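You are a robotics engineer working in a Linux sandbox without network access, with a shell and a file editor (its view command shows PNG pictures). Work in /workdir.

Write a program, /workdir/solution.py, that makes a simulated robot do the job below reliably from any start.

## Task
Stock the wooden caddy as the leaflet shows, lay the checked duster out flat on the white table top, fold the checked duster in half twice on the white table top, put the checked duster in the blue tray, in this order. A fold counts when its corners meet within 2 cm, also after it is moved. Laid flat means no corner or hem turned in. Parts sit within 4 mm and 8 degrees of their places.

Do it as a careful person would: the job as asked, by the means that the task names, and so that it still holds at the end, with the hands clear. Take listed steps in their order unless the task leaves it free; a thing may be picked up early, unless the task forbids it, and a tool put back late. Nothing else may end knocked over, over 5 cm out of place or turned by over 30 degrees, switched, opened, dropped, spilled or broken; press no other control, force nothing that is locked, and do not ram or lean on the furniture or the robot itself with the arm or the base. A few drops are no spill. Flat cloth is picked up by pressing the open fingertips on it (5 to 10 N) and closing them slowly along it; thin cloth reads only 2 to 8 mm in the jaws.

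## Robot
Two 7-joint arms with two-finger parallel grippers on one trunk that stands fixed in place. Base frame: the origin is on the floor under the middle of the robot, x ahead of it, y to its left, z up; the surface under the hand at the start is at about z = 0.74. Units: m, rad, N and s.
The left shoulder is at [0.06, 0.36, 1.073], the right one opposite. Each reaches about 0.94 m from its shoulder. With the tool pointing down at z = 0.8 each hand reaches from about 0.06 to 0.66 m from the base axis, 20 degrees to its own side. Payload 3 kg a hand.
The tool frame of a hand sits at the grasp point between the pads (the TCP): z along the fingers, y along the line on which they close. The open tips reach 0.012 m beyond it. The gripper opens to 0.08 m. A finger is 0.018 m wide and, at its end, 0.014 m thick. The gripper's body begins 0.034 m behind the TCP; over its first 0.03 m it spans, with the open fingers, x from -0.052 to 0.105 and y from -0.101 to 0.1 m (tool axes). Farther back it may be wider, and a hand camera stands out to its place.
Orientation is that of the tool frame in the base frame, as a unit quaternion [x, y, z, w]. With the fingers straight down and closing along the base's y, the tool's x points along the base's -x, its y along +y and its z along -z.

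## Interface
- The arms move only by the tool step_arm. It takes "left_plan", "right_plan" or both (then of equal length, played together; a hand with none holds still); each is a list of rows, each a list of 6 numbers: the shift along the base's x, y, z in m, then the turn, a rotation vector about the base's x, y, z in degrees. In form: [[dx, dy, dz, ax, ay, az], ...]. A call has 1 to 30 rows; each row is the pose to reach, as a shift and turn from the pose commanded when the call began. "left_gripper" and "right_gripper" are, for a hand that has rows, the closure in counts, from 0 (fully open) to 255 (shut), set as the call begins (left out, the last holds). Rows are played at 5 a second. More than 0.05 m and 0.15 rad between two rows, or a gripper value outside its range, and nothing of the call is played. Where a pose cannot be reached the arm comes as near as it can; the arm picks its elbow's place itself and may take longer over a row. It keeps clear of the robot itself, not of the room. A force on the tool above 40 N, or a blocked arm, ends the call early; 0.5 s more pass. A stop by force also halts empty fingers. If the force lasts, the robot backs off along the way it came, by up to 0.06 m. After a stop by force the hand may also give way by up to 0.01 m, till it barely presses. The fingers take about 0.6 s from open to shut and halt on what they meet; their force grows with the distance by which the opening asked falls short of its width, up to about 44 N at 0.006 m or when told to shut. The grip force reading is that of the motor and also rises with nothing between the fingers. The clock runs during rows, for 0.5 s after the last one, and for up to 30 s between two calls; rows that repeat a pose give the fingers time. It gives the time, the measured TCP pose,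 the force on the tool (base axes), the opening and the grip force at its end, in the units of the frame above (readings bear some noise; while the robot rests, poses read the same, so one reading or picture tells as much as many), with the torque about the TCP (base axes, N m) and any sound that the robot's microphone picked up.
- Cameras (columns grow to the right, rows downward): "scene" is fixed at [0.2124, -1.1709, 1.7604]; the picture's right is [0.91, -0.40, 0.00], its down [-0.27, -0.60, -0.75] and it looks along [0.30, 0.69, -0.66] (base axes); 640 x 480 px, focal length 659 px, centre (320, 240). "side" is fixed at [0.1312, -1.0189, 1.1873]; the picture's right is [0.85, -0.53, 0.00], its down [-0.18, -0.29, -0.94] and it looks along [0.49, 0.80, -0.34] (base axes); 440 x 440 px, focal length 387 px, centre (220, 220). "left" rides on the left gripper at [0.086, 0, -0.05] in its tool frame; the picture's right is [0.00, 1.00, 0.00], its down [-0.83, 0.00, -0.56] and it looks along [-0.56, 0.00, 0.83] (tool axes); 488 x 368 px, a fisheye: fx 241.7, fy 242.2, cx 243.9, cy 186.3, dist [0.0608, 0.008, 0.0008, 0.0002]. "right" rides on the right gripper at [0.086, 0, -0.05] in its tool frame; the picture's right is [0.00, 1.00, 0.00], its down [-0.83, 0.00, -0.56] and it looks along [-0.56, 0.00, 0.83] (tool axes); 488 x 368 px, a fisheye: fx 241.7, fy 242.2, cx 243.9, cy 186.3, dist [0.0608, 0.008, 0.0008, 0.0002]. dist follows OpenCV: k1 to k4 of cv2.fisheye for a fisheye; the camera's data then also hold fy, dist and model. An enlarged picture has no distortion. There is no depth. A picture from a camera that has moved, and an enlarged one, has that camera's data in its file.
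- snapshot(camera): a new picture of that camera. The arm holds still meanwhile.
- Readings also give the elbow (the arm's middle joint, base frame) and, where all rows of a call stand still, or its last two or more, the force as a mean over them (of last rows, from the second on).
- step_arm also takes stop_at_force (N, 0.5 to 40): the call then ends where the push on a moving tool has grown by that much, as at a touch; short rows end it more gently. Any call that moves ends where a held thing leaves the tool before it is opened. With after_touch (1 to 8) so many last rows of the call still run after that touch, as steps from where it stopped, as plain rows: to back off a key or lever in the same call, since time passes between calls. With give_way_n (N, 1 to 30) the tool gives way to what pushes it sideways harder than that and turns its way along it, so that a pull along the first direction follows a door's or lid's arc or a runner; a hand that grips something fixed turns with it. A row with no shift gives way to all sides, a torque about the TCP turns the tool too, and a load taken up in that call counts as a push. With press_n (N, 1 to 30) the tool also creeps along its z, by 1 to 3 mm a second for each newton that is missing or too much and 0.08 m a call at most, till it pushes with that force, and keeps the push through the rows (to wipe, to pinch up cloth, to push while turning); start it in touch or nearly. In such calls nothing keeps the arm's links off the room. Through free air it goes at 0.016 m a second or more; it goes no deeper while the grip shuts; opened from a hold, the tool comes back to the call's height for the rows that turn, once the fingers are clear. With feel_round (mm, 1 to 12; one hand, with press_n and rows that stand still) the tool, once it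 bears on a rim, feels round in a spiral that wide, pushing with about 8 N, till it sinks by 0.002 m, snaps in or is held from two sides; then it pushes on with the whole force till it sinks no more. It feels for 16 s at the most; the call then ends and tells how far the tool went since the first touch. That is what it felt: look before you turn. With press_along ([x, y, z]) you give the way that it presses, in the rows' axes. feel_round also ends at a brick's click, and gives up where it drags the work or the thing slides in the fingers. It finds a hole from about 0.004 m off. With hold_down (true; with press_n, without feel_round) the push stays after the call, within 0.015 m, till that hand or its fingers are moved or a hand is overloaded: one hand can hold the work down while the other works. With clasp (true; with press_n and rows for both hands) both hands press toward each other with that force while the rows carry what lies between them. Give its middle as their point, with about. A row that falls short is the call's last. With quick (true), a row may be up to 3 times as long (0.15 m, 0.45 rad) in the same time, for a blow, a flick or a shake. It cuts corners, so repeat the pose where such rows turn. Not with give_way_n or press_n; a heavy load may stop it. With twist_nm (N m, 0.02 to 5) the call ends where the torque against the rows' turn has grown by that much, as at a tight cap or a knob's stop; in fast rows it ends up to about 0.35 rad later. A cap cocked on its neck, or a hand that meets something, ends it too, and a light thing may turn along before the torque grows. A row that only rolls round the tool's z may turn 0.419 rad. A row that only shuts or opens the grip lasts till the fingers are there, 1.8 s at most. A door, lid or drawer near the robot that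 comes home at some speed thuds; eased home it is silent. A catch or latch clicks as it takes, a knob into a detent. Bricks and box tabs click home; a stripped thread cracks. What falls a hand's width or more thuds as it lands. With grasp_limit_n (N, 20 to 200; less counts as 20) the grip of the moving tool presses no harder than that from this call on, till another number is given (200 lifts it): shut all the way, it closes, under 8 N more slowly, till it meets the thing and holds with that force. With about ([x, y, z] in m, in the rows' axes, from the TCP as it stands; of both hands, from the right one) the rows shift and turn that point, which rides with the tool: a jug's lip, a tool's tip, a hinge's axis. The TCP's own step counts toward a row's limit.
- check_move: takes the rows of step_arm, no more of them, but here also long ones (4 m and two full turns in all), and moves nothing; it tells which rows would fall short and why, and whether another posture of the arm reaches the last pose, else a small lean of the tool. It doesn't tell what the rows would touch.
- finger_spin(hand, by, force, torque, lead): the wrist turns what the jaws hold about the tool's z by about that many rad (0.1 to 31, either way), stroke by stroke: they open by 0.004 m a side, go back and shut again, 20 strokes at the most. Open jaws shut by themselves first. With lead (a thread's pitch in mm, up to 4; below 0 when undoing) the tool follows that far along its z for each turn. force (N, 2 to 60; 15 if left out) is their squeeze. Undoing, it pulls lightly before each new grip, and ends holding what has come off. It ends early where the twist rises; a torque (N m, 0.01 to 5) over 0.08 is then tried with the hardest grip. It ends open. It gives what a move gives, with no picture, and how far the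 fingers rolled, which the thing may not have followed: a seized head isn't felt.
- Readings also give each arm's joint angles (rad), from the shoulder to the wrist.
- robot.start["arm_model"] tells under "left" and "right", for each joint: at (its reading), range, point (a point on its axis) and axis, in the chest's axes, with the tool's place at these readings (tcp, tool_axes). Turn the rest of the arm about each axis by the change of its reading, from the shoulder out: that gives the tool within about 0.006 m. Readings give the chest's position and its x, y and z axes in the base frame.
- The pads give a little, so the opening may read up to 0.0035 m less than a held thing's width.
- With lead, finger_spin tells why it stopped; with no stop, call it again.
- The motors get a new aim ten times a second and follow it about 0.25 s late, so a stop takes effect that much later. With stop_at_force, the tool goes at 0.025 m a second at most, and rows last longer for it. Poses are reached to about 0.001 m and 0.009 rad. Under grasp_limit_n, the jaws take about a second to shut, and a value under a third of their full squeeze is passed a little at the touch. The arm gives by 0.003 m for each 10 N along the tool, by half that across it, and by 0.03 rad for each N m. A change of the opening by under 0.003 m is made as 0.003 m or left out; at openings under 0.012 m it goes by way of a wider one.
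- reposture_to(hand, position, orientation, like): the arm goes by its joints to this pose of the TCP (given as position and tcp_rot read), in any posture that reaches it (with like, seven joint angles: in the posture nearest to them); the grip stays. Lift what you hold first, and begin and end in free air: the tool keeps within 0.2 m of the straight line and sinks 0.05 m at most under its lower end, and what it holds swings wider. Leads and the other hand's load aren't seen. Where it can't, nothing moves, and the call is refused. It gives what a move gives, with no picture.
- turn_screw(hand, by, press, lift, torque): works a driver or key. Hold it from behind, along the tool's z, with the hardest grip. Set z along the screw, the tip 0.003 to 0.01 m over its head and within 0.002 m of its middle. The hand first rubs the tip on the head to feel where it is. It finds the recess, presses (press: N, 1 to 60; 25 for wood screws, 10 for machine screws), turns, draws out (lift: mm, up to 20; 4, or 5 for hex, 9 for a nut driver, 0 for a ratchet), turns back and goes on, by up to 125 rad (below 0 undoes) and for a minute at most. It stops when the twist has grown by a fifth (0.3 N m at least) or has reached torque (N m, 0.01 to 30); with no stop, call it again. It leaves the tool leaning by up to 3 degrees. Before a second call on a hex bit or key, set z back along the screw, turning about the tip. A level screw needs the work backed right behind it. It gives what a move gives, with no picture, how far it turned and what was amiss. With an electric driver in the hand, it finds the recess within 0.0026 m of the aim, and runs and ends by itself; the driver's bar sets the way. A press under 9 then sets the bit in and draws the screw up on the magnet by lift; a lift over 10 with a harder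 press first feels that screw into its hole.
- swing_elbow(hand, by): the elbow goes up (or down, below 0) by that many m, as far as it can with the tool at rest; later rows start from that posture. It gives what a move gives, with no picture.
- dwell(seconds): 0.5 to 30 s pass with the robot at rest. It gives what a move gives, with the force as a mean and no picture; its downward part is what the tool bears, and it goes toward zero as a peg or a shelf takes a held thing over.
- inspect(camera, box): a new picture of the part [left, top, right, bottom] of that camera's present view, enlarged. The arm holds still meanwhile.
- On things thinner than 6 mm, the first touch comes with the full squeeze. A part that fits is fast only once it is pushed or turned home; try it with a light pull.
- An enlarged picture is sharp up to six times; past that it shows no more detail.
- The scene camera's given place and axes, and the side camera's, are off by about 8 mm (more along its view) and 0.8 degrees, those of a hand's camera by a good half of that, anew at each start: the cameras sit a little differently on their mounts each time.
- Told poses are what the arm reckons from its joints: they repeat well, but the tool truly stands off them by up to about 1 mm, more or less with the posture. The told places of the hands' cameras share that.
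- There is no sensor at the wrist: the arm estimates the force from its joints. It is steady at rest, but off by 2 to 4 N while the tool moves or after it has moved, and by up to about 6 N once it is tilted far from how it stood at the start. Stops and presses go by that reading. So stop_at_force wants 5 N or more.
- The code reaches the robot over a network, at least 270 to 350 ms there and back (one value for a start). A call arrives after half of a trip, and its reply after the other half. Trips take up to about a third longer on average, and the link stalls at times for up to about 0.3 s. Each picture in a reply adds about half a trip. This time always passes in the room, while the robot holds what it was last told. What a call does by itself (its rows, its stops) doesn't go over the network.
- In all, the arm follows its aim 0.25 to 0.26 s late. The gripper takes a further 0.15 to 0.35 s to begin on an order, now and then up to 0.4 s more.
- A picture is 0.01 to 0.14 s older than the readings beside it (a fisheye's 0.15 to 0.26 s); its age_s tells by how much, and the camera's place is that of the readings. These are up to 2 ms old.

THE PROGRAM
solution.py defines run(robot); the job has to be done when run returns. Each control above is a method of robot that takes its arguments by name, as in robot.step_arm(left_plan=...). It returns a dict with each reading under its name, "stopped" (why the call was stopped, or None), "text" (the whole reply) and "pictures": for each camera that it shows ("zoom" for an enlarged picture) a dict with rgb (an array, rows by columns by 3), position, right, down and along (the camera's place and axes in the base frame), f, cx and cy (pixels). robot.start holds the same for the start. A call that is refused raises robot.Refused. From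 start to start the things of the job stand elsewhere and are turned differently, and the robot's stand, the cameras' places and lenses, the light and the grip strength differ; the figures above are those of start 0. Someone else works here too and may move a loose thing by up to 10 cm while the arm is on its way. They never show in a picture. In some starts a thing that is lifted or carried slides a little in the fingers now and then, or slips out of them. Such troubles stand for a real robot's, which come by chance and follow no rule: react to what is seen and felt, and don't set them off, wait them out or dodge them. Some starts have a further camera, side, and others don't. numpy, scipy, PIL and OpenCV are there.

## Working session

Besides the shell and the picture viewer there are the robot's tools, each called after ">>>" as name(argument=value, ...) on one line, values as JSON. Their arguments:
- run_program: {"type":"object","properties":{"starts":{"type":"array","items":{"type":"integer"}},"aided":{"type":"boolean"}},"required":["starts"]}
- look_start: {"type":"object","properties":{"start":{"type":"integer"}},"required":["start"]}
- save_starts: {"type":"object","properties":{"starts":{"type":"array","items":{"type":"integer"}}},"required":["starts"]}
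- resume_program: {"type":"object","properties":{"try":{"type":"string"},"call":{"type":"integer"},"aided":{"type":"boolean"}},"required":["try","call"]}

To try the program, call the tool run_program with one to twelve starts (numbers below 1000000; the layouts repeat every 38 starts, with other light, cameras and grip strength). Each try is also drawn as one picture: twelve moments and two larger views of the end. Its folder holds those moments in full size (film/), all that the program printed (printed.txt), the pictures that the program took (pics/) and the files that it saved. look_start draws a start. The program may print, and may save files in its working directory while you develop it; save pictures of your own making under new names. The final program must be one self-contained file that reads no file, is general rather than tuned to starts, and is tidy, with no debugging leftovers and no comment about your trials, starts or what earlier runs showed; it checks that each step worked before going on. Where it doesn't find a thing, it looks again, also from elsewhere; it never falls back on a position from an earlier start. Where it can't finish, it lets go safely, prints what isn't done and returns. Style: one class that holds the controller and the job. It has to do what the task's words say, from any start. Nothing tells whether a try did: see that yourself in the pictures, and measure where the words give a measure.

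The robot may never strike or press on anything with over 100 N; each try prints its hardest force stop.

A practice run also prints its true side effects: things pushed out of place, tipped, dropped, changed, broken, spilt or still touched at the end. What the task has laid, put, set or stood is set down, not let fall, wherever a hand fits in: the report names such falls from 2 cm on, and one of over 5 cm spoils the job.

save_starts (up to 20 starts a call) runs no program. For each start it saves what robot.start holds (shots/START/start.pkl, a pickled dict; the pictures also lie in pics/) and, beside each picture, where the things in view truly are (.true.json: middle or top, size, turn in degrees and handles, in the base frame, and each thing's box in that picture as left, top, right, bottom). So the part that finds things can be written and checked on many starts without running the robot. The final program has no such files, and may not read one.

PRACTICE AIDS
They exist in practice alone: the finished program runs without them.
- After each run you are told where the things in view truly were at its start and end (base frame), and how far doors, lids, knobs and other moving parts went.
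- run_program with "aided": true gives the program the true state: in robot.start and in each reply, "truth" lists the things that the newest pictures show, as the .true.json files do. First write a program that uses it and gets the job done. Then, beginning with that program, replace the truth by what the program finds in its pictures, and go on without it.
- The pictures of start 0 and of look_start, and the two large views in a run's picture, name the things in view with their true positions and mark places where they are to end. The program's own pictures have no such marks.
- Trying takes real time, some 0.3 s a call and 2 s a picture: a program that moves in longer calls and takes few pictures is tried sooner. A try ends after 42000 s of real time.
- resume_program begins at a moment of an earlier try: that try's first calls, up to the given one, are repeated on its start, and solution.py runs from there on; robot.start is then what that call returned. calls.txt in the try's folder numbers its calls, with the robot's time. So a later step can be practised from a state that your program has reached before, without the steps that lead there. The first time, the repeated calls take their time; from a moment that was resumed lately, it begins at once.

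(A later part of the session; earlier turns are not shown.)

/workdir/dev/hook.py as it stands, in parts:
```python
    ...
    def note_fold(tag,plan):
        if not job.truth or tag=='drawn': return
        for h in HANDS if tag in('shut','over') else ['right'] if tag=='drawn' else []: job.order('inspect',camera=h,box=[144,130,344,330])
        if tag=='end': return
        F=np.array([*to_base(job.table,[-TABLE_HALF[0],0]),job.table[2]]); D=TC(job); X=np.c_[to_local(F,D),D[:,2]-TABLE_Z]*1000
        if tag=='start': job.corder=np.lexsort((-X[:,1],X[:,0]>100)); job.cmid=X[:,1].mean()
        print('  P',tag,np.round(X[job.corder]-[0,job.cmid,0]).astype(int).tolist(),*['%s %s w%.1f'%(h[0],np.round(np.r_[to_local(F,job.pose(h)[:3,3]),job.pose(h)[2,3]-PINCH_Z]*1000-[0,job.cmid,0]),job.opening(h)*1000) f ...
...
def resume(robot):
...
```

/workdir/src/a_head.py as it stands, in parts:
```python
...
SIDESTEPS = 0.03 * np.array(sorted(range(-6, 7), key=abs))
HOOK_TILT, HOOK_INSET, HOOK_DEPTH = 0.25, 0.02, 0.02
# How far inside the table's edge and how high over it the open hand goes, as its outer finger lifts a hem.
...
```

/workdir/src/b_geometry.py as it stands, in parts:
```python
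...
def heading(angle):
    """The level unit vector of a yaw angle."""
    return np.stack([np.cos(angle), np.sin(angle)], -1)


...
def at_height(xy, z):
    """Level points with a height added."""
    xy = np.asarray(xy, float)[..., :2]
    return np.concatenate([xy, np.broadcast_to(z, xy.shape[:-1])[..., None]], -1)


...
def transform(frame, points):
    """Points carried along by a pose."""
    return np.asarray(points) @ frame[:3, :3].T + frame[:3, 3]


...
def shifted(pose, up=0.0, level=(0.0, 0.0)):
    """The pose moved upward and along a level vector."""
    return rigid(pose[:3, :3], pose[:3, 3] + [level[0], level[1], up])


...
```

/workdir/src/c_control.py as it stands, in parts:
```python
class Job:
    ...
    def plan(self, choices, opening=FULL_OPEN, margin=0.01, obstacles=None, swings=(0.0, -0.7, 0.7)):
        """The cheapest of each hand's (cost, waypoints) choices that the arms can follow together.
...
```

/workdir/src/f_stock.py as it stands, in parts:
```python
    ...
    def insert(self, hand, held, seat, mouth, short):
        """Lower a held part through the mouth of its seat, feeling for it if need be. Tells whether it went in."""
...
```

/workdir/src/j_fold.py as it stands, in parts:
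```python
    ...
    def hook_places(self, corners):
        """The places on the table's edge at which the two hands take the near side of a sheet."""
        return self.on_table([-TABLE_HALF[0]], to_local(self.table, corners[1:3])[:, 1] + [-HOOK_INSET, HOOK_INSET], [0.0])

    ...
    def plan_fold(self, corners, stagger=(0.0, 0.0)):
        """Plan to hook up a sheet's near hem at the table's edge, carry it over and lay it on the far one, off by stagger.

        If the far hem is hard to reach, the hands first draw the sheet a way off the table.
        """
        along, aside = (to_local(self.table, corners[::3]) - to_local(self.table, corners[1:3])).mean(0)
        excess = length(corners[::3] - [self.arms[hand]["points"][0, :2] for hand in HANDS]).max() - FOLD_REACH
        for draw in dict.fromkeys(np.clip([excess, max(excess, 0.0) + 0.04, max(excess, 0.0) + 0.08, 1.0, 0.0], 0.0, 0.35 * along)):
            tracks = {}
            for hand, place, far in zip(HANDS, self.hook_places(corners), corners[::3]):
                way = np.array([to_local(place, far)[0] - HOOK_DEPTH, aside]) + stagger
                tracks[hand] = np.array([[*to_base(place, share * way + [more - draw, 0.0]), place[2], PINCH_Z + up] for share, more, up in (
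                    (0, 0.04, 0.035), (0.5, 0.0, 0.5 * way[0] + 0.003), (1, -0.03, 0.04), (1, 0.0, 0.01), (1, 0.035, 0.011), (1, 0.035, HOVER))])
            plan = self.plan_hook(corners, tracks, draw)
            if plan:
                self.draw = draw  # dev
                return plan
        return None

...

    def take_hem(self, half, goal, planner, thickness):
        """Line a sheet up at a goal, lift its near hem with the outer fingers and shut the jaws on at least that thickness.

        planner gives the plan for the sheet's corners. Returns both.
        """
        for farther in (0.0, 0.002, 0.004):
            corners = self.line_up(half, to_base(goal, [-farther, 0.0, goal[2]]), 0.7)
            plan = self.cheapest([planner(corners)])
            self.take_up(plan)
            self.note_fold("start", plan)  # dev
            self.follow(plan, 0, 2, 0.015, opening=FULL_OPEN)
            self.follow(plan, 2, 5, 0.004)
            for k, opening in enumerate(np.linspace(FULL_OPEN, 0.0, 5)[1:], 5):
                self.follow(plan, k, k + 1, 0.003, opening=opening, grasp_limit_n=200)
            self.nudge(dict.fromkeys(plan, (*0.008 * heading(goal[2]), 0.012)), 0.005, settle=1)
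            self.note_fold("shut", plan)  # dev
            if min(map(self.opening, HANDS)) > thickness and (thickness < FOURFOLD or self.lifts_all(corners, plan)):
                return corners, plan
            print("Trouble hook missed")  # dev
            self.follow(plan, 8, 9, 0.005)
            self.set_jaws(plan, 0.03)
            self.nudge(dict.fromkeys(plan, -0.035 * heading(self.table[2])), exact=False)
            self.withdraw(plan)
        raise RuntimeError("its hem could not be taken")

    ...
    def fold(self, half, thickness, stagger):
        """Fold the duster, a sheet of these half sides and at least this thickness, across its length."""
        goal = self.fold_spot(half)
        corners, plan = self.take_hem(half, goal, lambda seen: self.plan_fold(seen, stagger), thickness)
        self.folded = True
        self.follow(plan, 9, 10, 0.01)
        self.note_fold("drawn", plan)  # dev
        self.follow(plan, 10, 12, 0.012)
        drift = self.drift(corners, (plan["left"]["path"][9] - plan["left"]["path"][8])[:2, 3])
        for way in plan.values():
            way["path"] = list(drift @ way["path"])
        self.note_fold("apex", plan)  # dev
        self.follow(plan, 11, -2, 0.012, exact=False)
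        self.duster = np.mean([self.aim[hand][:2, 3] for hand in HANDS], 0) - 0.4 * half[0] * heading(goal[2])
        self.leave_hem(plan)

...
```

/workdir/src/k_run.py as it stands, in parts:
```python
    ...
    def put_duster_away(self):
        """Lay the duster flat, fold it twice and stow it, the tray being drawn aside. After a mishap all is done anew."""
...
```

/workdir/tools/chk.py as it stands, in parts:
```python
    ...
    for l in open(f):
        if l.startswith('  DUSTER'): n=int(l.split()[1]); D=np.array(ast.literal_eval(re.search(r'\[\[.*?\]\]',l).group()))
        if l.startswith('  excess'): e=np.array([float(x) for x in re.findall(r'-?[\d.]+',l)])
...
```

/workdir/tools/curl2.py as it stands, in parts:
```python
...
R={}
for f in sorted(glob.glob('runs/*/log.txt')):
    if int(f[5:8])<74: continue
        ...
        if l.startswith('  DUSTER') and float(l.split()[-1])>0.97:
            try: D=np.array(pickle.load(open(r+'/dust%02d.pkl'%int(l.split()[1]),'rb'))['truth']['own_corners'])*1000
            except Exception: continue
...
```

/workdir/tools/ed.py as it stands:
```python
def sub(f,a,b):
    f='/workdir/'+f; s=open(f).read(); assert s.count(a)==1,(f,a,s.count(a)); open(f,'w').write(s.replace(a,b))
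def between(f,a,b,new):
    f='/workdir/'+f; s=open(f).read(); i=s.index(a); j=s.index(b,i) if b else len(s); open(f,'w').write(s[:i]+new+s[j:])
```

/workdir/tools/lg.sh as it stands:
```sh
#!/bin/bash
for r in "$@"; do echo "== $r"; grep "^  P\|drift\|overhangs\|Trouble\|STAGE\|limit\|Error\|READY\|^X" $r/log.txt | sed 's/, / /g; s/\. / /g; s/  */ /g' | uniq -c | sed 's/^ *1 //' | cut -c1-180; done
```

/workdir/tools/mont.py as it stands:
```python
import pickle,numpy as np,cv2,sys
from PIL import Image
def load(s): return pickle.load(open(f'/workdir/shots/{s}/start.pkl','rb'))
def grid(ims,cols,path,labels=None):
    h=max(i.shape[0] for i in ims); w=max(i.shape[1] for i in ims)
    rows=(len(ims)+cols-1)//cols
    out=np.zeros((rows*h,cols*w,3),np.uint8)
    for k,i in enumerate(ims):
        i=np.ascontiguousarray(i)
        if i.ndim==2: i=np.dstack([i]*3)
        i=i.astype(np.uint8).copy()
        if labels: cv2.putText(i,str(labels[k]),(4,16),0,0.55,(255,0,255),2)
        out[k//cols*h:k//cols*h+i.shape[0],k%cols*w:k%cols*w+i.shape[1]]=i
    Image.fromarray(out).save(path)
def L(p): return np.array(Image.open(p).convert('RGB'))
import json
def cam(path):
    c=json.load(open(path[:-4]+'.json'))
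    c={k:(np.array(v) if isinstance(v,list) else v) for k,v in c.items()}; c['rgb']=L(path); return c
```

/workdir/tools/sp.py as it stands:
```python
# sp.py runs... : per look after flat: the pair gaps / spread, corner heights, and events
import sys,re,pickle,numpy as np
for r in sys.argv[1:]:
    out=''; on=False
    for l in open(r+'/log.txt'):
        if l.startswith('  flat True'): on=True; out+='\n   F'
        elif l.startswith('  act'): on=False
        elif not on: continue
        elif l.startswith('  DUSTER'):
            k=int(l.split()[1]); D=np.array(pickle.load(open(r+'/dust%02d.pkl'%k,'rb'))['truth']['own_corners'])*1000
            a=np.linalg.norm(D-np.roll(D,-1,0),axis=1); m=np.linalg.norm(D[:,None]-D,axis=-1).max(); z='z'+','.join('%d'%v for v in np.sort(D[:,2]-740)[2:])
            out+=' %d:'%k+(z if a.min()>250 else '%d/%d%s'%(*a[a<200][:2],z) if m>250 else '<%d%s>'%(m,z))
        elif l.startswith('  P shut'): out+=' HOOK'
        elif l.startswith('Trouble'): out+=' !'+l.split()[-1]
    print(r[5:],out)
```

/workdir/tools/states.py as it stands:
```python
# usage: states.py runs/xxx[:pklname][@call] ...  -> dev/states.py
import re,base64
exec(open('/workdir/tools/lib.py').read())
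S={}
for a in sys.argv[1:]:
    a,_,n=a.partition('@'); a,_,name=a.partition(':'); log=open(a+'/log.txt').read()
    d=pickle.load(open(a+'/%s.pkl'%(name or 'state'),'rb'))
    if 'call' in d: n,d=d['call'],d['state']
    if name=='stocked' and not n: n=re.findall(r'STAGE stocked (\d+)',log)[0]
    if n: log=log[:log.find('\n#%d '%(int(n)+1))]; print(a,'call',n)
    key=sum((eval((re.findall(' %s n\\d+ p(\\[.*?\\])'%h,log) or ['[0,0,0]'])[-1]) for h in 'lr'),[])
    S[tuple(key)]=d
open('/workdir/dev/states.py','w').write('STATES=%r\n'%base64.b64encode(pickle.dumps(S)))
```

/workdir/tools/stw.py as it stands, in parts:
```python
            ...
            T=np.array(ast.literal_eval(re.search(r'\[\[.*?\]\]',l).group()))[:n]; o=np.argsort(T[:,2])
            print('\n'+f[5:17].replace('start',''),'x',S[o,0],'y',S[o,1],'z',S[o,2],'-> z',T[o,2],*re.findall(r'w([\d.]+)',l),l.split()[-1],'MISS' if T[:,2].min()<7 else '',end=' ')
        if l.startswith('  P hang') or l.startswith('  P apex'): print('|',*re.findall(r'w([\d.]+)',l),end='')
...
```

View /workdir/view/a.png

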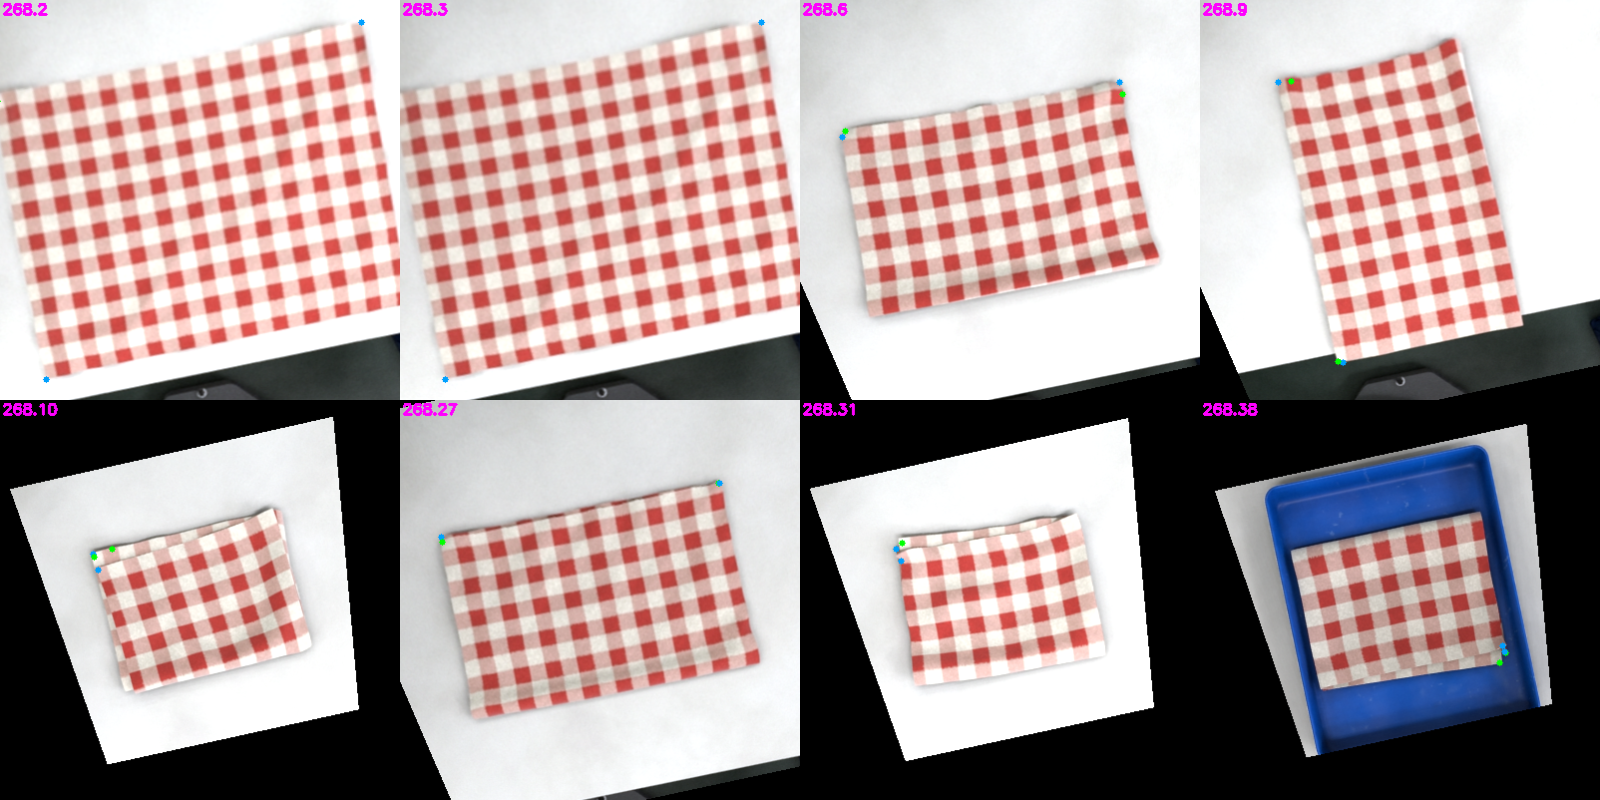

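```bash
cd /workdir && cat > tools/fs.py <<'E'
# fs.py MINRUN 1|2 : per fold: hem heights in the jaws, far end's slide apex->over, landing error (along, across)
import sys,re,ast,glob,pickle,numpy as np
np.set_printoptions(precision=0,suppress=True)
P=lambda l:np.array(ast.literal_eval(re.search(r'\[\[.*?\]\]',l).group()))
for f in sorted(glob.glob('runs/*/log.txt')):
    if int(f[5:8])<int(sys.argv[1]): continue
    k=None; st={}
    for l in open(f):
        if l.startswith('  DUSTER'):
            n=int(l.split()[1])
            if 'over' in st and k==sys.argv[2]:
                d=pickle.load(open(f[:-7]+'dust%02d.pkl'%n,'rb')); d0=pickle.load(open(f[:-7]+'dust%02d.pkl'%(n-1),'rb')); y=d['state']['table'][2]
                R=np.array([[np.cos(y),-np.sin(y),0],[np.sin(y),np.cos(y),0],[0,0,1]]); D0=np.array(d0['truth']['own_corners'])@R*1000; D=np.array(d['truth']['own_corners'])@R*1000
                o=np.lexsort((-D0[:,1],D0[:,0]>D0[:,0].mean())); D=D[o]; E=D[:2]-(D[2:] if k=='1' else D[2:].mean(0)); I=lambda a:np.round(a).astype(int)
                print(f[5:17].replace('start',''),'dr',st['draw'],'ov',st['start'][:2,0],'hem',st['shut'][:2,2]-30,*st['w'],'hookpull',(st['shut']-st['start'])[2:,0],'slide',(st['over']-st['apex'])[2:,0],'land',I(E[:,0]),I(E[:,1]),'z',I(D[:,2]-740),'top',round(d['truth']['top_z']*1000-740), '<%d>'%np.linalg.norm(D[:,None]-D,axis=-1).max() if k=='2' else '')
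            st={}
        if l.startswith('  P '):
            st[l.split()[1]]=P(l); st['draw']=l.split()[-1]
            if 'shut' in l: st['w']=re.findall(r'w([\d.]+)',l)
            if 'start' in l: m=P(l)[:,0].max(); k='1' if m>360 else '2' if m>250 else 's'
E
python3 tools/fs.py 101 1; echo; python3 tools/fs.py 101 2
```

```text
101_190 dr 23 ov [-7 -7] hem [ 4 -4] 2.0 2.0 hookpull [-7 -2] slide [8 8] land [3 8] [-5 -9] z [ 3 15  1 10] top 15 
101_195 dr 0 ov [ -8 -16] hem [  1 -14] 2.0 3.1 hookpull [ -5 -12] slide [ 1 27] land [13 -6] [-9 -2] z [7 2 2 1] top 15 
101_199 dr 17 ov [-7 -8] hem [-8 -7] 2.0 2.5 hookpull [0 0] slide [5 6] land [-4  3] [-2  1] z [8 1 5 1] top 11 
101_201 dr 101 ov [ -8 -10] hem [ 0 -5] 2.0 2.6 hookpull [-5 -1] slide [11  9] land [6 4] [-9 -4] z [5 2 3 1] top 9 
101_226 dr 0 ov [-11  -9] hem [-11  -6] 1.8 2.2 hookpull [0 0] slide [ 3 14] land [-6 -4] [-3 -3] z [13  3  8  1] top 13 
107_232 dr 58 ov [ -9 -11] hem [-11  -3] 1.9 1.9 hookpull [0 0] slide [-2 18] land [ -1 -10] [-4 -7] z [3 7 1 5] top 15 
107_235 dr 16 ov [-8 -8] hem [-8 -8] 1.8 1.9 hookpull [0 0] slide [2 9] land [5 0] [-7 -3] z [3 3 1 2] top 8 
107_240 dr 48 ov [ -8 -11] hem [0 1] 1.9 1.9 hookpull [-5 -3] slide [12  6] land [1 2] [-5 -2] z [10  2  4  1] top 10 
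107_242 dr 47 ov [-13  -8] hem [ 2 -3] 1.9 1.9 hookpull [-2  0] slide [ 2 10] land [10  0] [-7  0] z [3 3 1 1] top 16 
107_243 dr 83 ov [-10  -9] hem [-5  5] 3.0 2.6 hookpull [-1 -5] slide [ 7 12] land [4 4] [-6  4] z [11  5  5  1] top 14 
107_245 dr 6 ov [ -6 -10] hem [-11   1] 1.9 1.9 hookpull [0 0] slide [-2 15] land [ 4 -2] [-2 -1] z [11 12  1  5] top 12 
107_249 dr 15 ov [-10   0] hem [ -4 -17] 2.0 2.0 hookpull [-1 -2] slide [9 4] land [ 7 -5] [-4 11] z [1 2 1 1] top 15 
107_249 dr 20 ov [-8  5] hem [ -1 -22] 2.0 1.7 hookpull [-14  -2] slide [7 2] land [  6 -14] [-7 11] z [12  3  1  1] top 14 
107_250 dr 61 ov [ -7 -11] hem [-1  0] 2.0 2.0 hookpull [-1 -2] slide [ 6 13] land [ 9 -1] [-6 -2] z [3 4 1 2] top 14 
107_255 dr 67 ov [-10 -12] hem [ 3 -3] 2.0 2.0 hookpull [-4  0] slide [11  7] land [1 7] [1 3] z [3 2 1 1] top 8 
112_191 dr 58 ov [-11  -8] hem [12  6] 1.8 1.8 hookpull [-4  0] slide [8 9] land [6 0] [-5 -2] z [ 4 15  5  1] top 15 
112_241 dr 38 ov [ -8 -10] hem [1 3] 1.8 1.8 hookpull [0 0] slide [ 0 14] land [-3 -8] [-4  3] z [6 3 5 1] top 12 
112_266 dr 27 ov [-9 -9] hem [14  1] 1.9 1.9 hookpull [-6 -1] slide [7 1] land [ 7 -4] [-7 -2] z [5 2 1 1] top 9 
112_268 dr 91 ov [ -6 -10] hem [13 -5] 2.1 2.4 hookpull [ -5 -20] slide [3 7] land [10 14] [-5 -1] z [1 1 1 1] top 15 
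112_269 dr 59 ov [-7 -7] hem [12  1] 2.2 1.9 hookpull [-7  0] slide [ 5 -1] land [3 0] [-11  -3] z [2 5 1 3] top 13 
112_270 dr 53 ov [-3 -6] hem [3 4] 2.0 2.3 hookpull [-2 -7] slide [-3 12] land [-1 -3] [-3 -1] z [ 6 18  1  1] top 18 
112_271 dr 0 ov [-10  -8] hem [ 3 13] 2.0 2.0 hookpull [-1 -1] slide [7 6] land [2 3] [-8 -1] z [ 4 11  1  3] top 11 
112_272 dr 63 ov [-13 -13] hem [14 14] 1.8 2.2 hookpull [-2  0] slide [ 5 13] land [12 -3] [-8 -2] z [2 2 4 1] top 15 
112_273 dr 17 ov [-11 -13] hem [ 2 12] 1.9 1.9 hookpull [0 0] slide [-1 13] land [-3 -3] [-5 -4] z [3 5 1 1] top 11 
112_274 dr 95 ov [-7 -9] hem [ 3 -4] 1.8 2.7 hookpull [ -5 -13] slide [ 2 13] land [8 7] [-4 12] z [ 2 10  1  4] top 18 
114_268 dr 94 ov [-9 -8] hem [ 7 -7] 2.1 2.4 hookpull [ -3 -14] slide [8 7] land [ 6 14] [-4  0] z [1 1 1 1] top 15 
114_268 dr 98 ov [-7 -9] hem [2 2] 1.8 1.8 hookpull [0 0] slide [2 1] land [-6  0] [ 0 -1] z [3 9 1 7] top 13 

101_190 dr 6 ov [-4 -9] hem [-11 -13] 2.5 3.0 hookpull [0 1] slide [7 8] land [ 2 -3] [8 7] z [11 15 11  7] top 15 <14>
101_195 dr 0 ov [ -3 -11] hem [ -9 -11] 2.3 3.1 hookpull [0 0] slide [1 4] land [5 0] [  0 -12] z [10 12  1  2] top 15 <16>
101_199 dr 0 ov [ -9 -13] hem [-13 -11] 4.3 2.7 hookpull [-18  -6] slide [8 6] land [-17   3] [10 10] z [7 2 1 1] top 22 <29>
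101_201 dr 23 ov [-1 -9] hem [-1  0] 2.9 3.8 hookpull [-8 -8] slide [11 10] land [5 3] [-3 -5] z [3 5 2 1] top 17 <7>
101_226 dr 0 ov [-7 -5] hem [-10  -3] 4.1 2.9 hookpull [-1 -2] slide [9 9] land [-8  6] [ 5 -2] z [11  3  1  2] top 20 <17>
107_232 dr 0 ov [-6 -2] hem [-14 -10] 2.6 3.8 hookpull [-1 -1] slide [2 3] land [-7 -1] [6 5] z [9 5 2 2] top 18 <17>
107_235 dr 0 ov [-12 -12] hem [0 5] 2.6 2.2 hookpull [-4 -4] slide [20 19] land [ 2 11] [-12 -13] z [6 3 3 1] top 21 <17>
107_240 dr 0 ov [-5 -9] hem [-13 -13] 2.5 3.2 hookpull [4 3] slide [0 1] land [ 3 -1] [-1  1] z [ 3 10  2  1] top 17 <9>
107_242 dr 0 ov [ -7 -12] hem [ 0 -5] 4.2 3.8 hookpull [-4 -3] slide [6 7] land [7 1] [ 2 -6] z [10 10  1  2] top 24 <12>
107_243 dr 2 ov [ -5 -11] hem [ 5 -3] 2.6 2.6 hookpull [-3 -4] slide [12 11] land [ 6 -2] [ 0 -1] z [ 9 13  2  1] top 16 <12>
107_245 dr 0 ov [-4 -8] hem [ 3 -6] 2.5 3.4 hookpull [-7 -9] slide [5 5] land [16 11] [-1 -7] z [ 1 13  1  4] top 22 <17>
107_249 dr 0 ov [-10 -12] hem [ -5 -28] 4.0 2.6 hookpull [-7 -6] slide [7 9] land [18 -3] [ 2 -3] z [22 30  1  2] top 30 <30>
107_249 dr 0 ov [ -7 -13] hem [ -9 -12] 2.6 3.0 hookpull [2 0] slide [ 9 10] land [12 -4] [14 14] z [ 1 16  1  2] top 24 <29>
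107_250 dr 0 ov [ -5 -10] hem [-3 -6] 3.1 3.2 hookpull [0 0] slide [6 7] land [8 4] [ 0 -8] z [4 8 2 3] top 18 <11>
107_255 dr 0 ov [-9 -9] hem [ 1 -8] 4.3 3.8 hookpull [-1 -1] slide [12  9] land [  3 -10] [4 3] z [3 9 2 1] top 19 <14>
112_191 dr 0 ov [-3 -7] hem [-2 -1] 2.4 2.4 hookpull [1 0] slide [-5 -3] land [-2 -5] [ 1 -1] z [7 8 6 3] top 19 <7>
112_241 dr 0 ov [-11  -8] hem [14 17] 2.8 2.8 hookpull [-7 -7] slide [13 14] land [-4  2] [ 0 -2] z [7 4 1 3] top 20 <9>
112_266 dr 0 ov [-13 -17] hem [7 5] 2.6 2.6 hookpull [2 2] slide [12 14] land [-4 -7] [4 3] z [2 5 1 2] top 15 <10>
112_268 dr 16 ov [ -7 -11] hem [8 0] 2.4 2.8 hookpull [-3 -1] slide [3 5] land [  1 -11] [-2 -6] z [21 13  1  1] top 21 <23>
112_269 dr 0 ov [  0 -10] hem [-2 -2] 2.6 2.6 hookpull [0 0] slide [20 20] land [-1 -7] [3 2] z [ 4 10  1  3] top 15 <10>
112_270 dr 0 ov [-11  -9] hem [-2  9] 2.7 2.7 hookpull [-1 -1] slide [7 9] land [-14   0] [ 1 -3] z [12 11  1 10] top 18 <17>
112_271 dr 0 ov [-1 -8] hem [4 5] 2.7 2.5 hookpull [-1  0] slide [2 4] land [-1 -4] [-2 -2] z [8 9 7 1] top 17 <8>
112_272 dr 0 ov [ -3 -11] hem [-1  1] 2.5 3.6 hookpull [2 1] slide [3 3] land [-9 -9] [ 7 -4] z [3 9 1 2] top 23 <13>
112_273 dr 0 ov [-13 -12] hem [ 5 12] 2.7 2.6 hookpull [-1 -3] slide [11 11] land [-2  5] [-11 -15] z [8 7 1 4] top 21 <18>
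114_268 dr 16 ov [ -9 -11] hem [15  3] 2.4 2.4 hookpull [-5 -3] slide [10 10] land [ -5 -19] [10  9] z [16 10  1  1] top 19 <28>
114_268 dr 13 ov [-9 -9] hem [-11  15] 3.2 2.8 hookpull [-7 -6] slide [17 16] land [-14   6] [-2 -7] z [22 18  5  7] top 23 <21>
```

```bash
cd /workdir && sed -i "s/'hookpull',(st\['shut'\]-st\['start'\])\[2:,0\],/'hookpull',(st['shut']-st['start'])[2:,0],'far',(st['apex'][2:,0]+int(st['draw'])-(414 if k=='1' else 314)),/" tools/fs.py && python3 tools/fs.py 101 1 | sed 's/ ov .*hem/ hem/; s/ z .*//' > /tmp/f1.txt; python3 tools/fs.py 101 2 | sed 's/ ov .*hem/ hem/; s/ z .*//' > /tmp/f2.txt; python3 - <<'E'
import re,numpy as np
for f in ('/tmp/f1.txt','/tmp/f2.txt'):
    R=[]
    for l in open(f):
        if '249' in l: continue
        A=[np.array(x.split(),float) for x in re.findall(r'\[(.*?)\]',l)]; dr=int(l.split()[2])
        for k in range(2): R.append([int(l[:3]),dr,*(a[k] for a in A)])
    R=np.array(R); print(f,'run dr hem hookpull far slide land lat')
    R=R[R[:,1]>10] if 'f1' in f else R
    o=np.argsort(R[:,4]); print(' '.join('%d:%d/%d'%(r[4],r[6],r[5]) for r in R[o]))
    for cols in ([4],[3],[2],[2,3],[2,4],[4,5],[2,3,5]):
        X=np.c_[R[:,cols],np.ones(len(R))]; w=np.linalg.lstsq(X,R[:,6],rcond=None)[0]; print(cols,w.round(2),'sd %.1f -> %.1f'%(R[:,6].std(),(R[:,6]-X@w).std()))
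E
```

```text
/tmp/f1.txt run dr hem hookpull far slide land lat
-31:14/7 -30:14/7 -28:7/13 -26:8/8 -20:4/12 -18:10/3 -18:-3/12 -17:9/6 -17:0/9 -17:3/5 -17:4/9 -16:7/7 -16:1/12 -16:7/7 -16:1/11 -16:6/11 -16:-3/13 -16:12/5 -15:10/2 -14:-3/13 -14:-8/14 -14:-1/13 -13:3/8 -13:2/6 -13:0/10 -13:6/8 -12:8/2 -12:-10/18 -11:4/7 -11:6/8 -9:5/2 -9:-4/5 -7:-1/-2 -6:3/6 -5:0/9 -3:-4/1 -3:0/1 -2:-1/-3 -2:-3/0 -2:0/-1 -1:-3/-1 -1:-6/2
[4] [-0.46 -3.66] sd 5.6 -> 4.5
[3] [-0.76  0.17] sd 5.6 -> 4.6
[2] [0.03 2.44] sd 5.6 -> 5.6
[2, 3] [ 0.03 -0.76  0.13] sd 5.6 -> 4.6
[2, 4] [ 0.01 -0.46 -3.67] sd 5.6 -> 4.5
[4, 5] [-0.74 -0.75 -2.17] sd 5.6 -> 3.2
[2, 3, 5] [ 0.05 -0.82 -0.28  1.82] sd 5.6 -> 4.4
/tmp/f2.txt run dr hem hookpull far slide land lat
-32:-17/8 -21:3/10 -18:5/11 -18:3/6 -18:6/12 -18:-14/17 -17:-4/12 -17:11/5 -17:6/16 -16:2/14 -16:-7/14 -16:16/5 -16:-2/11 -15:1/3 -15:-2/11 -14:5/11 -14:-11/5 -13:0/9 -13:11/19 -13:7/6 -13:3/12 -13:-8/9 -12:1/7 -12:-5/10 -12:-14/7 -12:-4/13 -11:2/20 -11:6/9 -11:-19/10 -10:-3/8 -9:-7/2 -9:5/1 -9:8/6 -9:-1/1 -9:-10/9 -8:-9/3 -8:0/4 -8:-1/20 -7:4/7 -7:3/0 -7:-4/4 -6:-7/20 -6:-1/2 -5:-5/-3 -5:-9/3 -4:-1/3 -2:-2/-5 -2:2/7
[4] [ 0.   -1.14] sd 7.3 -> 7.3
[3] [-0.12 -1.46] sd 7.3 -> 7.3
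[2] [ 0.14 -1.04] sd 7.3 -> 7.2
[2, 3] [ 0.14 -0.07 -1.22] sd 7.3 -> 7.2
[2, 4] [ 0.15  0.04 -0.53] sd 7.3 -> 7.2
[4, 5] [ 0.01  0.02 -1.2 ] sd 7.3 -> 7.3
[2, 3, 5] [ 0.16 -0.11 -0.09 -0.58] sd 7.3 -> 7.2
```

```bash
cd /workdir && python3 - <<'E'
exec(open('tools/ed.py').read())
sub('src/j_fold.py','''        If the far hem is hard to reach, the hands first draw the sheet a way off the table.
''','''        First the hands draw the sheet taut and, if its far hem is hard to reach, a way off the table.
''')
sub('src/j_fold.py','''        for draw in dict.fromkeys(np.clip([excess, max(excess, 0.0) + 0.04, max(excess, 0.0) + 0.08, 1.0, 0.0], 0.0, 0.35 * along)):
''','''        draws = np.r_[max(excess, 0.02) + np.array([0.0, 0.04, 0.08, 1.0]), 0.02, 0.01, 0.0]
        for draw in dict.fromkeys(np.minimum(draws, 0.35 * along)):
''')
between('src/j_fold.py','''        drift = self.drift(corners, (plan''','''        self.note_fold("apex"''','''        self.aim_fold(corners, plan)
''')
sub('src/j_fold.py','''    def take_hem(self,''','''    def aim_fold(self, corners, plan):
        """At the top of a fold, correct the rest of its plan by where the sheet's far end now lies.

        A side that has come closer than it was drawn has that much more cloth in the jaws, so its hand stops short.
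        """
        drawn, ahead = np.diff(plan["left"]["path"], axis=0)[8, :2, 3], heading(self.table[2])
        drift, fars = self.drift(corners, drawn), at_height(corners[::3] + drawn, 0.0)
        extras = (self.hook_places(corners)[:, :2] - corners[1:3] + (fars - transform(drift, fars))[:, :2]) @ ahead
        print("  drift extras", extras * 1000 - 2.5)  # dev
        for way, extra in zip(plan.values(), np.clip(extras - 0.0025, 0.0, 0.03)):
            way["path"] = list(drift @ way["path"])
            way["path"][11:14] = shifted(way["path"][11], -extra), *(shifted(pose, 0.0, -extra * ahead) for pose in way["path"][12:14])

    def take_hem(self,''')
sub('src/a_head.py','0.25, 0.02, 0.02','0.25, 0.02, 0.018')
E
cat > dev/i2.py <<'E'
def run(robot):
    job=resume(robot); job.draw=0
    def stop(): raise KeyboardInterrupt
    job.put_down=job.stow=stop
    try:
        job.put_duster_away()
    except BaseException: traceback.print_exc(file=sys.stdout)
E
tools/build.sh dev/hook.py dev/states.py dev/i2.py
```

```text
(no output)
```

>>> resume_program(try="112_start268", call=329, aided=true)

```text
start 268: the program ran to its end; ended at 1104 s after 177 calls; force stops 0; side effects: none; picture: runs/115_start268/film.png
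truly, at the start (base frame, m): wooden caddy middle [0.654, 0.505, 0.78], turned -78.0 degrees; white sleeving spool middle [0.438, 0.516, 0.762], turned -82.0 degrees; red sleeving spool middle [0.506, 0.689, 0.762], turned -5.0 degrees; yellow sleeving spool middle [0.484, 0.337, 0.762], turned 147.0 degrees; green sleeving spool middle [0.64, 0.674, 0.762], turned -92.0 degrees; blue terminal pot middle [0.64, 0.25, 0.764], turned -131.0 degrees; red terminal pot middle [0.447, 0.443, 0.764], turned -82.0 degrees; yellow terminal pot middle [0.745, 0.616, 0.764], turned -55.0 degrees; amber tape roll middle [0.373, 0.582, 0.749], turned -9.0 degrees; amber tape roll middle [0.5, 0.611, 0.749], turned 97.0 degrees; amber tape roll middle [0.526, 0.471, 0.749], turned 26.0 degrees; checked duster middle [0.682, 0.139, 0.765], its own corners [[0.567, 0.217, 0.741], [0.648, 0.151, 0.741], [0.817, 0.047, 0.743], [0.631, 0.052, 0.741]], 21% lying open; white table top top [0.785, 0.116, 0.74], turned -78.0 degrees; tray top [0.754, -0.284, 0.744], turned -69.0 degrees
truly, at the end (base frame, m): wooden caddy middle [0.656, 0.504, 0.78], turned -81.0 degrees; white sleeving spool middle [0.676, 0.601, 0.78], turned -85.0 degrees; red sleeving spool middle [0.685, 0.54, 0.78], turned -137.0 degrees; yellow sleeving spool middle [0.695, 0.479, 0.78], turned 175.0 degrees; green sleeving spool middle [0.706, 0.419, 0.78], turned -114.0 degrees; blue terminal pot middle [0.614, 0.59, 0.77], turned -101.0 degrees; red terminal pot middle [0.622, 0.536, 0.77], turned -164.0 degrees; yellow terminal pot middle [0.632, 0.481, 0.77], turned 3.0 degrees; amber tape roll middle [0.639, 0.411, 0.805], turned -152.0 degrees; amber tape roll middle [0.639, 0.413, 0.786], turned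 77.0 degrees; amber tape roll middle [0.638, 0.412, 0.767], turned 16.0 degrees; checked duster middle [0.658, 0.004, 0.745], its own corners [[0.718, 0.108, 0.744], [0.721, 0.114, 0.741], [0.73, 0.063, 0.76], [0.715, 0.086, 0.746]], 26% lying open; white table top top [0.785, 0.116, 0.74], turned -78.0 degrees; tray top [0.747, -0.441, 0.744], turned -78.0 degrees
```

```bash
cd /workdir; python3 tools/sp.py runs/115*; cd tools; ./lg.sh ../runs/115* | grep -v overhangs; cd ..; python3 tools/fs.py 115 1; python3 tools/fs.py 115 2
```

```text
115_start268 
   F 2:z2,15 3:z2,10 4:z2,9 5:z2,10 HOOK 6:27/49z24,25 7:33/50z11,21 8:43/51z13,26 9:42/49z13,25 HOOK 10:<53z8,22> 11:<55z6,20>
== ../runs/115_start268
STAGE flat
 P start [[-8 154 10] [-8 -161 2] [406 161 1] [399 -154 1]] l [ 8 138 56.] w80.1 r [ 8 -142 56.] w79.8 draw 94
 P shut [[15 109 42] [16 -148 33] [378 160 1] [377 -155 1]] l [ 17 138 16.] w1.8 r [ 17 -142 16.] w2.4 draw 94
 drift [-14.8285 -6.916 ] -0.0 1.80695
 drift extras [22.3428 22.589 ]
 P apex [[95 114 225] [98 -146 213] [293 155 1] [291 -160 1]] l [103 141 200.] w1.8 r [ 98 -140 196.] w2.4 draw 94
 P over [[255 108 36] [253 -151 28] [294 154 1] [291 -162 1]] l [262 136 10.] w1.8 r [ 253 -145 11.] w2.4 draw 94
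 P start [[-12 15 1] [34 0 13] [306 10 1] [305 -25 25]] l [ 8 -2 56.] w79.8 r [ 8 -168 57.] w80.1 draw 20
 P shut [[16 12 35] [20 -11 23] [305 5 1] [302 -31 25]] l [17 -2 16.] w2.4 r [ 17 -168 16.] w2.4 draw 20
 drift [ -7.1886 -18.6385] -0.076 1.6382983
 drift extras [ 6.8252 21.3499]
 P apex [[125 10 167] [125 -14 155] [287 -7 1] [283 -46 25]] l [125 -4 149.] w2.1 r [ 124 -170 147.] w2.4 draw 20
 P over [[264 -10 29] [268 -34 15] [287 -7 1] [285 -58 23]] l [263 -24 11.] w2.1 r [ 233 -188 11.] w2.8 draw 20
115_268 dr 94 ov [-8 -8] hem [12  3] 1.8 2.4 hookpull [-28 -22] far [-27 -29] slide [1 0] land [-16 -13] [-41   5] z [25 24  1  1] top 26 
115_268 dr 20 ov [-12  34] hem [ 5 -7] 2.4 2.4 hookpull [-1 -3] far [ -7 -11] slide [0 2] land [ -3 -10] [19 -1] z [ 7  8  1 22] top 25 <53>
```

```bash
cd /workdir && grep -B14 "P shut" runs/115_start268/log.txt | head -16 | cut -c1-200; ls runs/115_start268/pics | grep png | tr '\n' ' '
```

```text
  overhangs [10.0083 10.2101]
#69 858.2/170 repo  l n0 p[0.4359, 0.12, 0.8099] f[0.8, -0.6, 1.4] w0.0801 dq 0.03 
#70 861.2/171 repo  r n0 p[0.4911, -0.1552, 0.8105] f[0.0, -0.2, -0.4] w0.0798 dq 0.04 
  P start [[-8, 154, 10], [-8, -161, 2], [406, 161, 1], [399, -154, 1]] l [  8. 138.  56.] w80.1 r [   8. -142.   56.] w79.8 draw 94
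#71 863.2/173 step  l n6 p[0.4351, 0.1198, 0.7466] f[0.0, -0.9, 2.6] w0.0801 r n6 p[0.4913, -0.1547, 0.747] f[-0.8, 0.6, -1.0] w0.0798  
#72 866.4/178 step  l n12 p[0.462, 0.1255, 0.765] f[-0.5, -0.6, -0.9] w0.0801 r n12 p[0.5171, -0.1495, 0.7648] f[-0.4, -0.3, -1.7] w0.0798  
#73 867.8/181 step  l n3 p[0.4558, 0.1245, 0.7635] f[1.2, -0.4, 0.5] w0.0598 r n3 p[0.5121, -0.1513, 0.7636] f[1.4, 1.5, -0.2] w0.0598  
#74 869.2/183 step  l n3 p[0.4491, 0.1228, 0.7618] f[1.1, 0.9, 0.5] w0.0399 r n3 p[0.5059, -0.1522, 0.7617] f[0.0, 0.3, -1.3] w0.0399  
#75 870.6/186 step  l n3 p[0.4429, 0.1215, 0.7598] f[0.2, 0.4, 1.7] w0.0199 r n3 p[0.4989, -0.1532, 0.7607] f[0.7, 2.3, -1.2] w0.0199  
  MOVED checked duster [0.648, 0.022, 0.742] [0.63, 0.013, 0.742] None None tilt None
#76 872.5/190 step  l n3 p[0.4364, 0.1202, 0.7582] f[0.7, 1.1, 1.7] w0.0018 r n3 p[0.4931, -0.1544, 0.7603] f[0.3, 2.8, 5.2] w0.0024  
#77 874.1/194 step  l n4 p[0.4438, 0.1217, 0.7703] f[0.0, -0.5, -0.2] w0.0018 r n4 p[0.4999, -0.1528, 0.7699] f[-1.7, 1.8, -2.9] w0.0024  
#78 874.1/195 insp left  
#79 874.1/196 insp right  
  P shut [[15, 109, 42], [16, -148, 33], [378, 160, 1], [377, -155, 1]] l [ 17. 138.  16.] w1.8 r [  17. -142.   16.] w2.4 draw 94
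--
378_zoom.png 380_left.png 381_zoom.png 383_left.png 384_zoom.png 418_left.png 419_zoom.png 435_left.png 436_zoom.png 449_left.png 450_zoom.png 460_zoom.png 461_zoom.png 465_left.png 466_right.png 468_zoom.png 469_zoom.png 476_left.png 477_zoom.png 497_left.png 498_zoom.png 514_left.png 515_zoom.png 528_left.png 529_zoom.png 539_zoom.png 540_zoom.png 543_left.png 544_right.png 546_zoom.png 547_zoom.png 553_left.png 554_zoom.png 563_left.png 564_zoom.png 
```

```bash
cd /workdir && python3 - <<'E'
import sys; sys.path.insert(0,'tools')
from mont import grid,L
import cv2
P='runs/115_start268/pics/%s.png'; 
import glob
z=sorted(glob.glob('runs/114_start268/pics/*_zoom.png'),key=lambda f:int(f.split('/')[-1].split('_')[0])); n=[int(f.split('/')[-1].split('_')[0]) for f in z]
pairs=[z[i] for i in range(len(z)-1) if n[i+1]==n[i]+1]
ims=[L(P%k) for k in ('460_zoom','461_zoom','468_zoom','477_zoom')]+[L(pairs[i]) for i in (2,3,6,7)]
grid([cv2.resize(i,(400,400)) for i in ims],4,'view/a.png')
E
```

```text
(no output)
```

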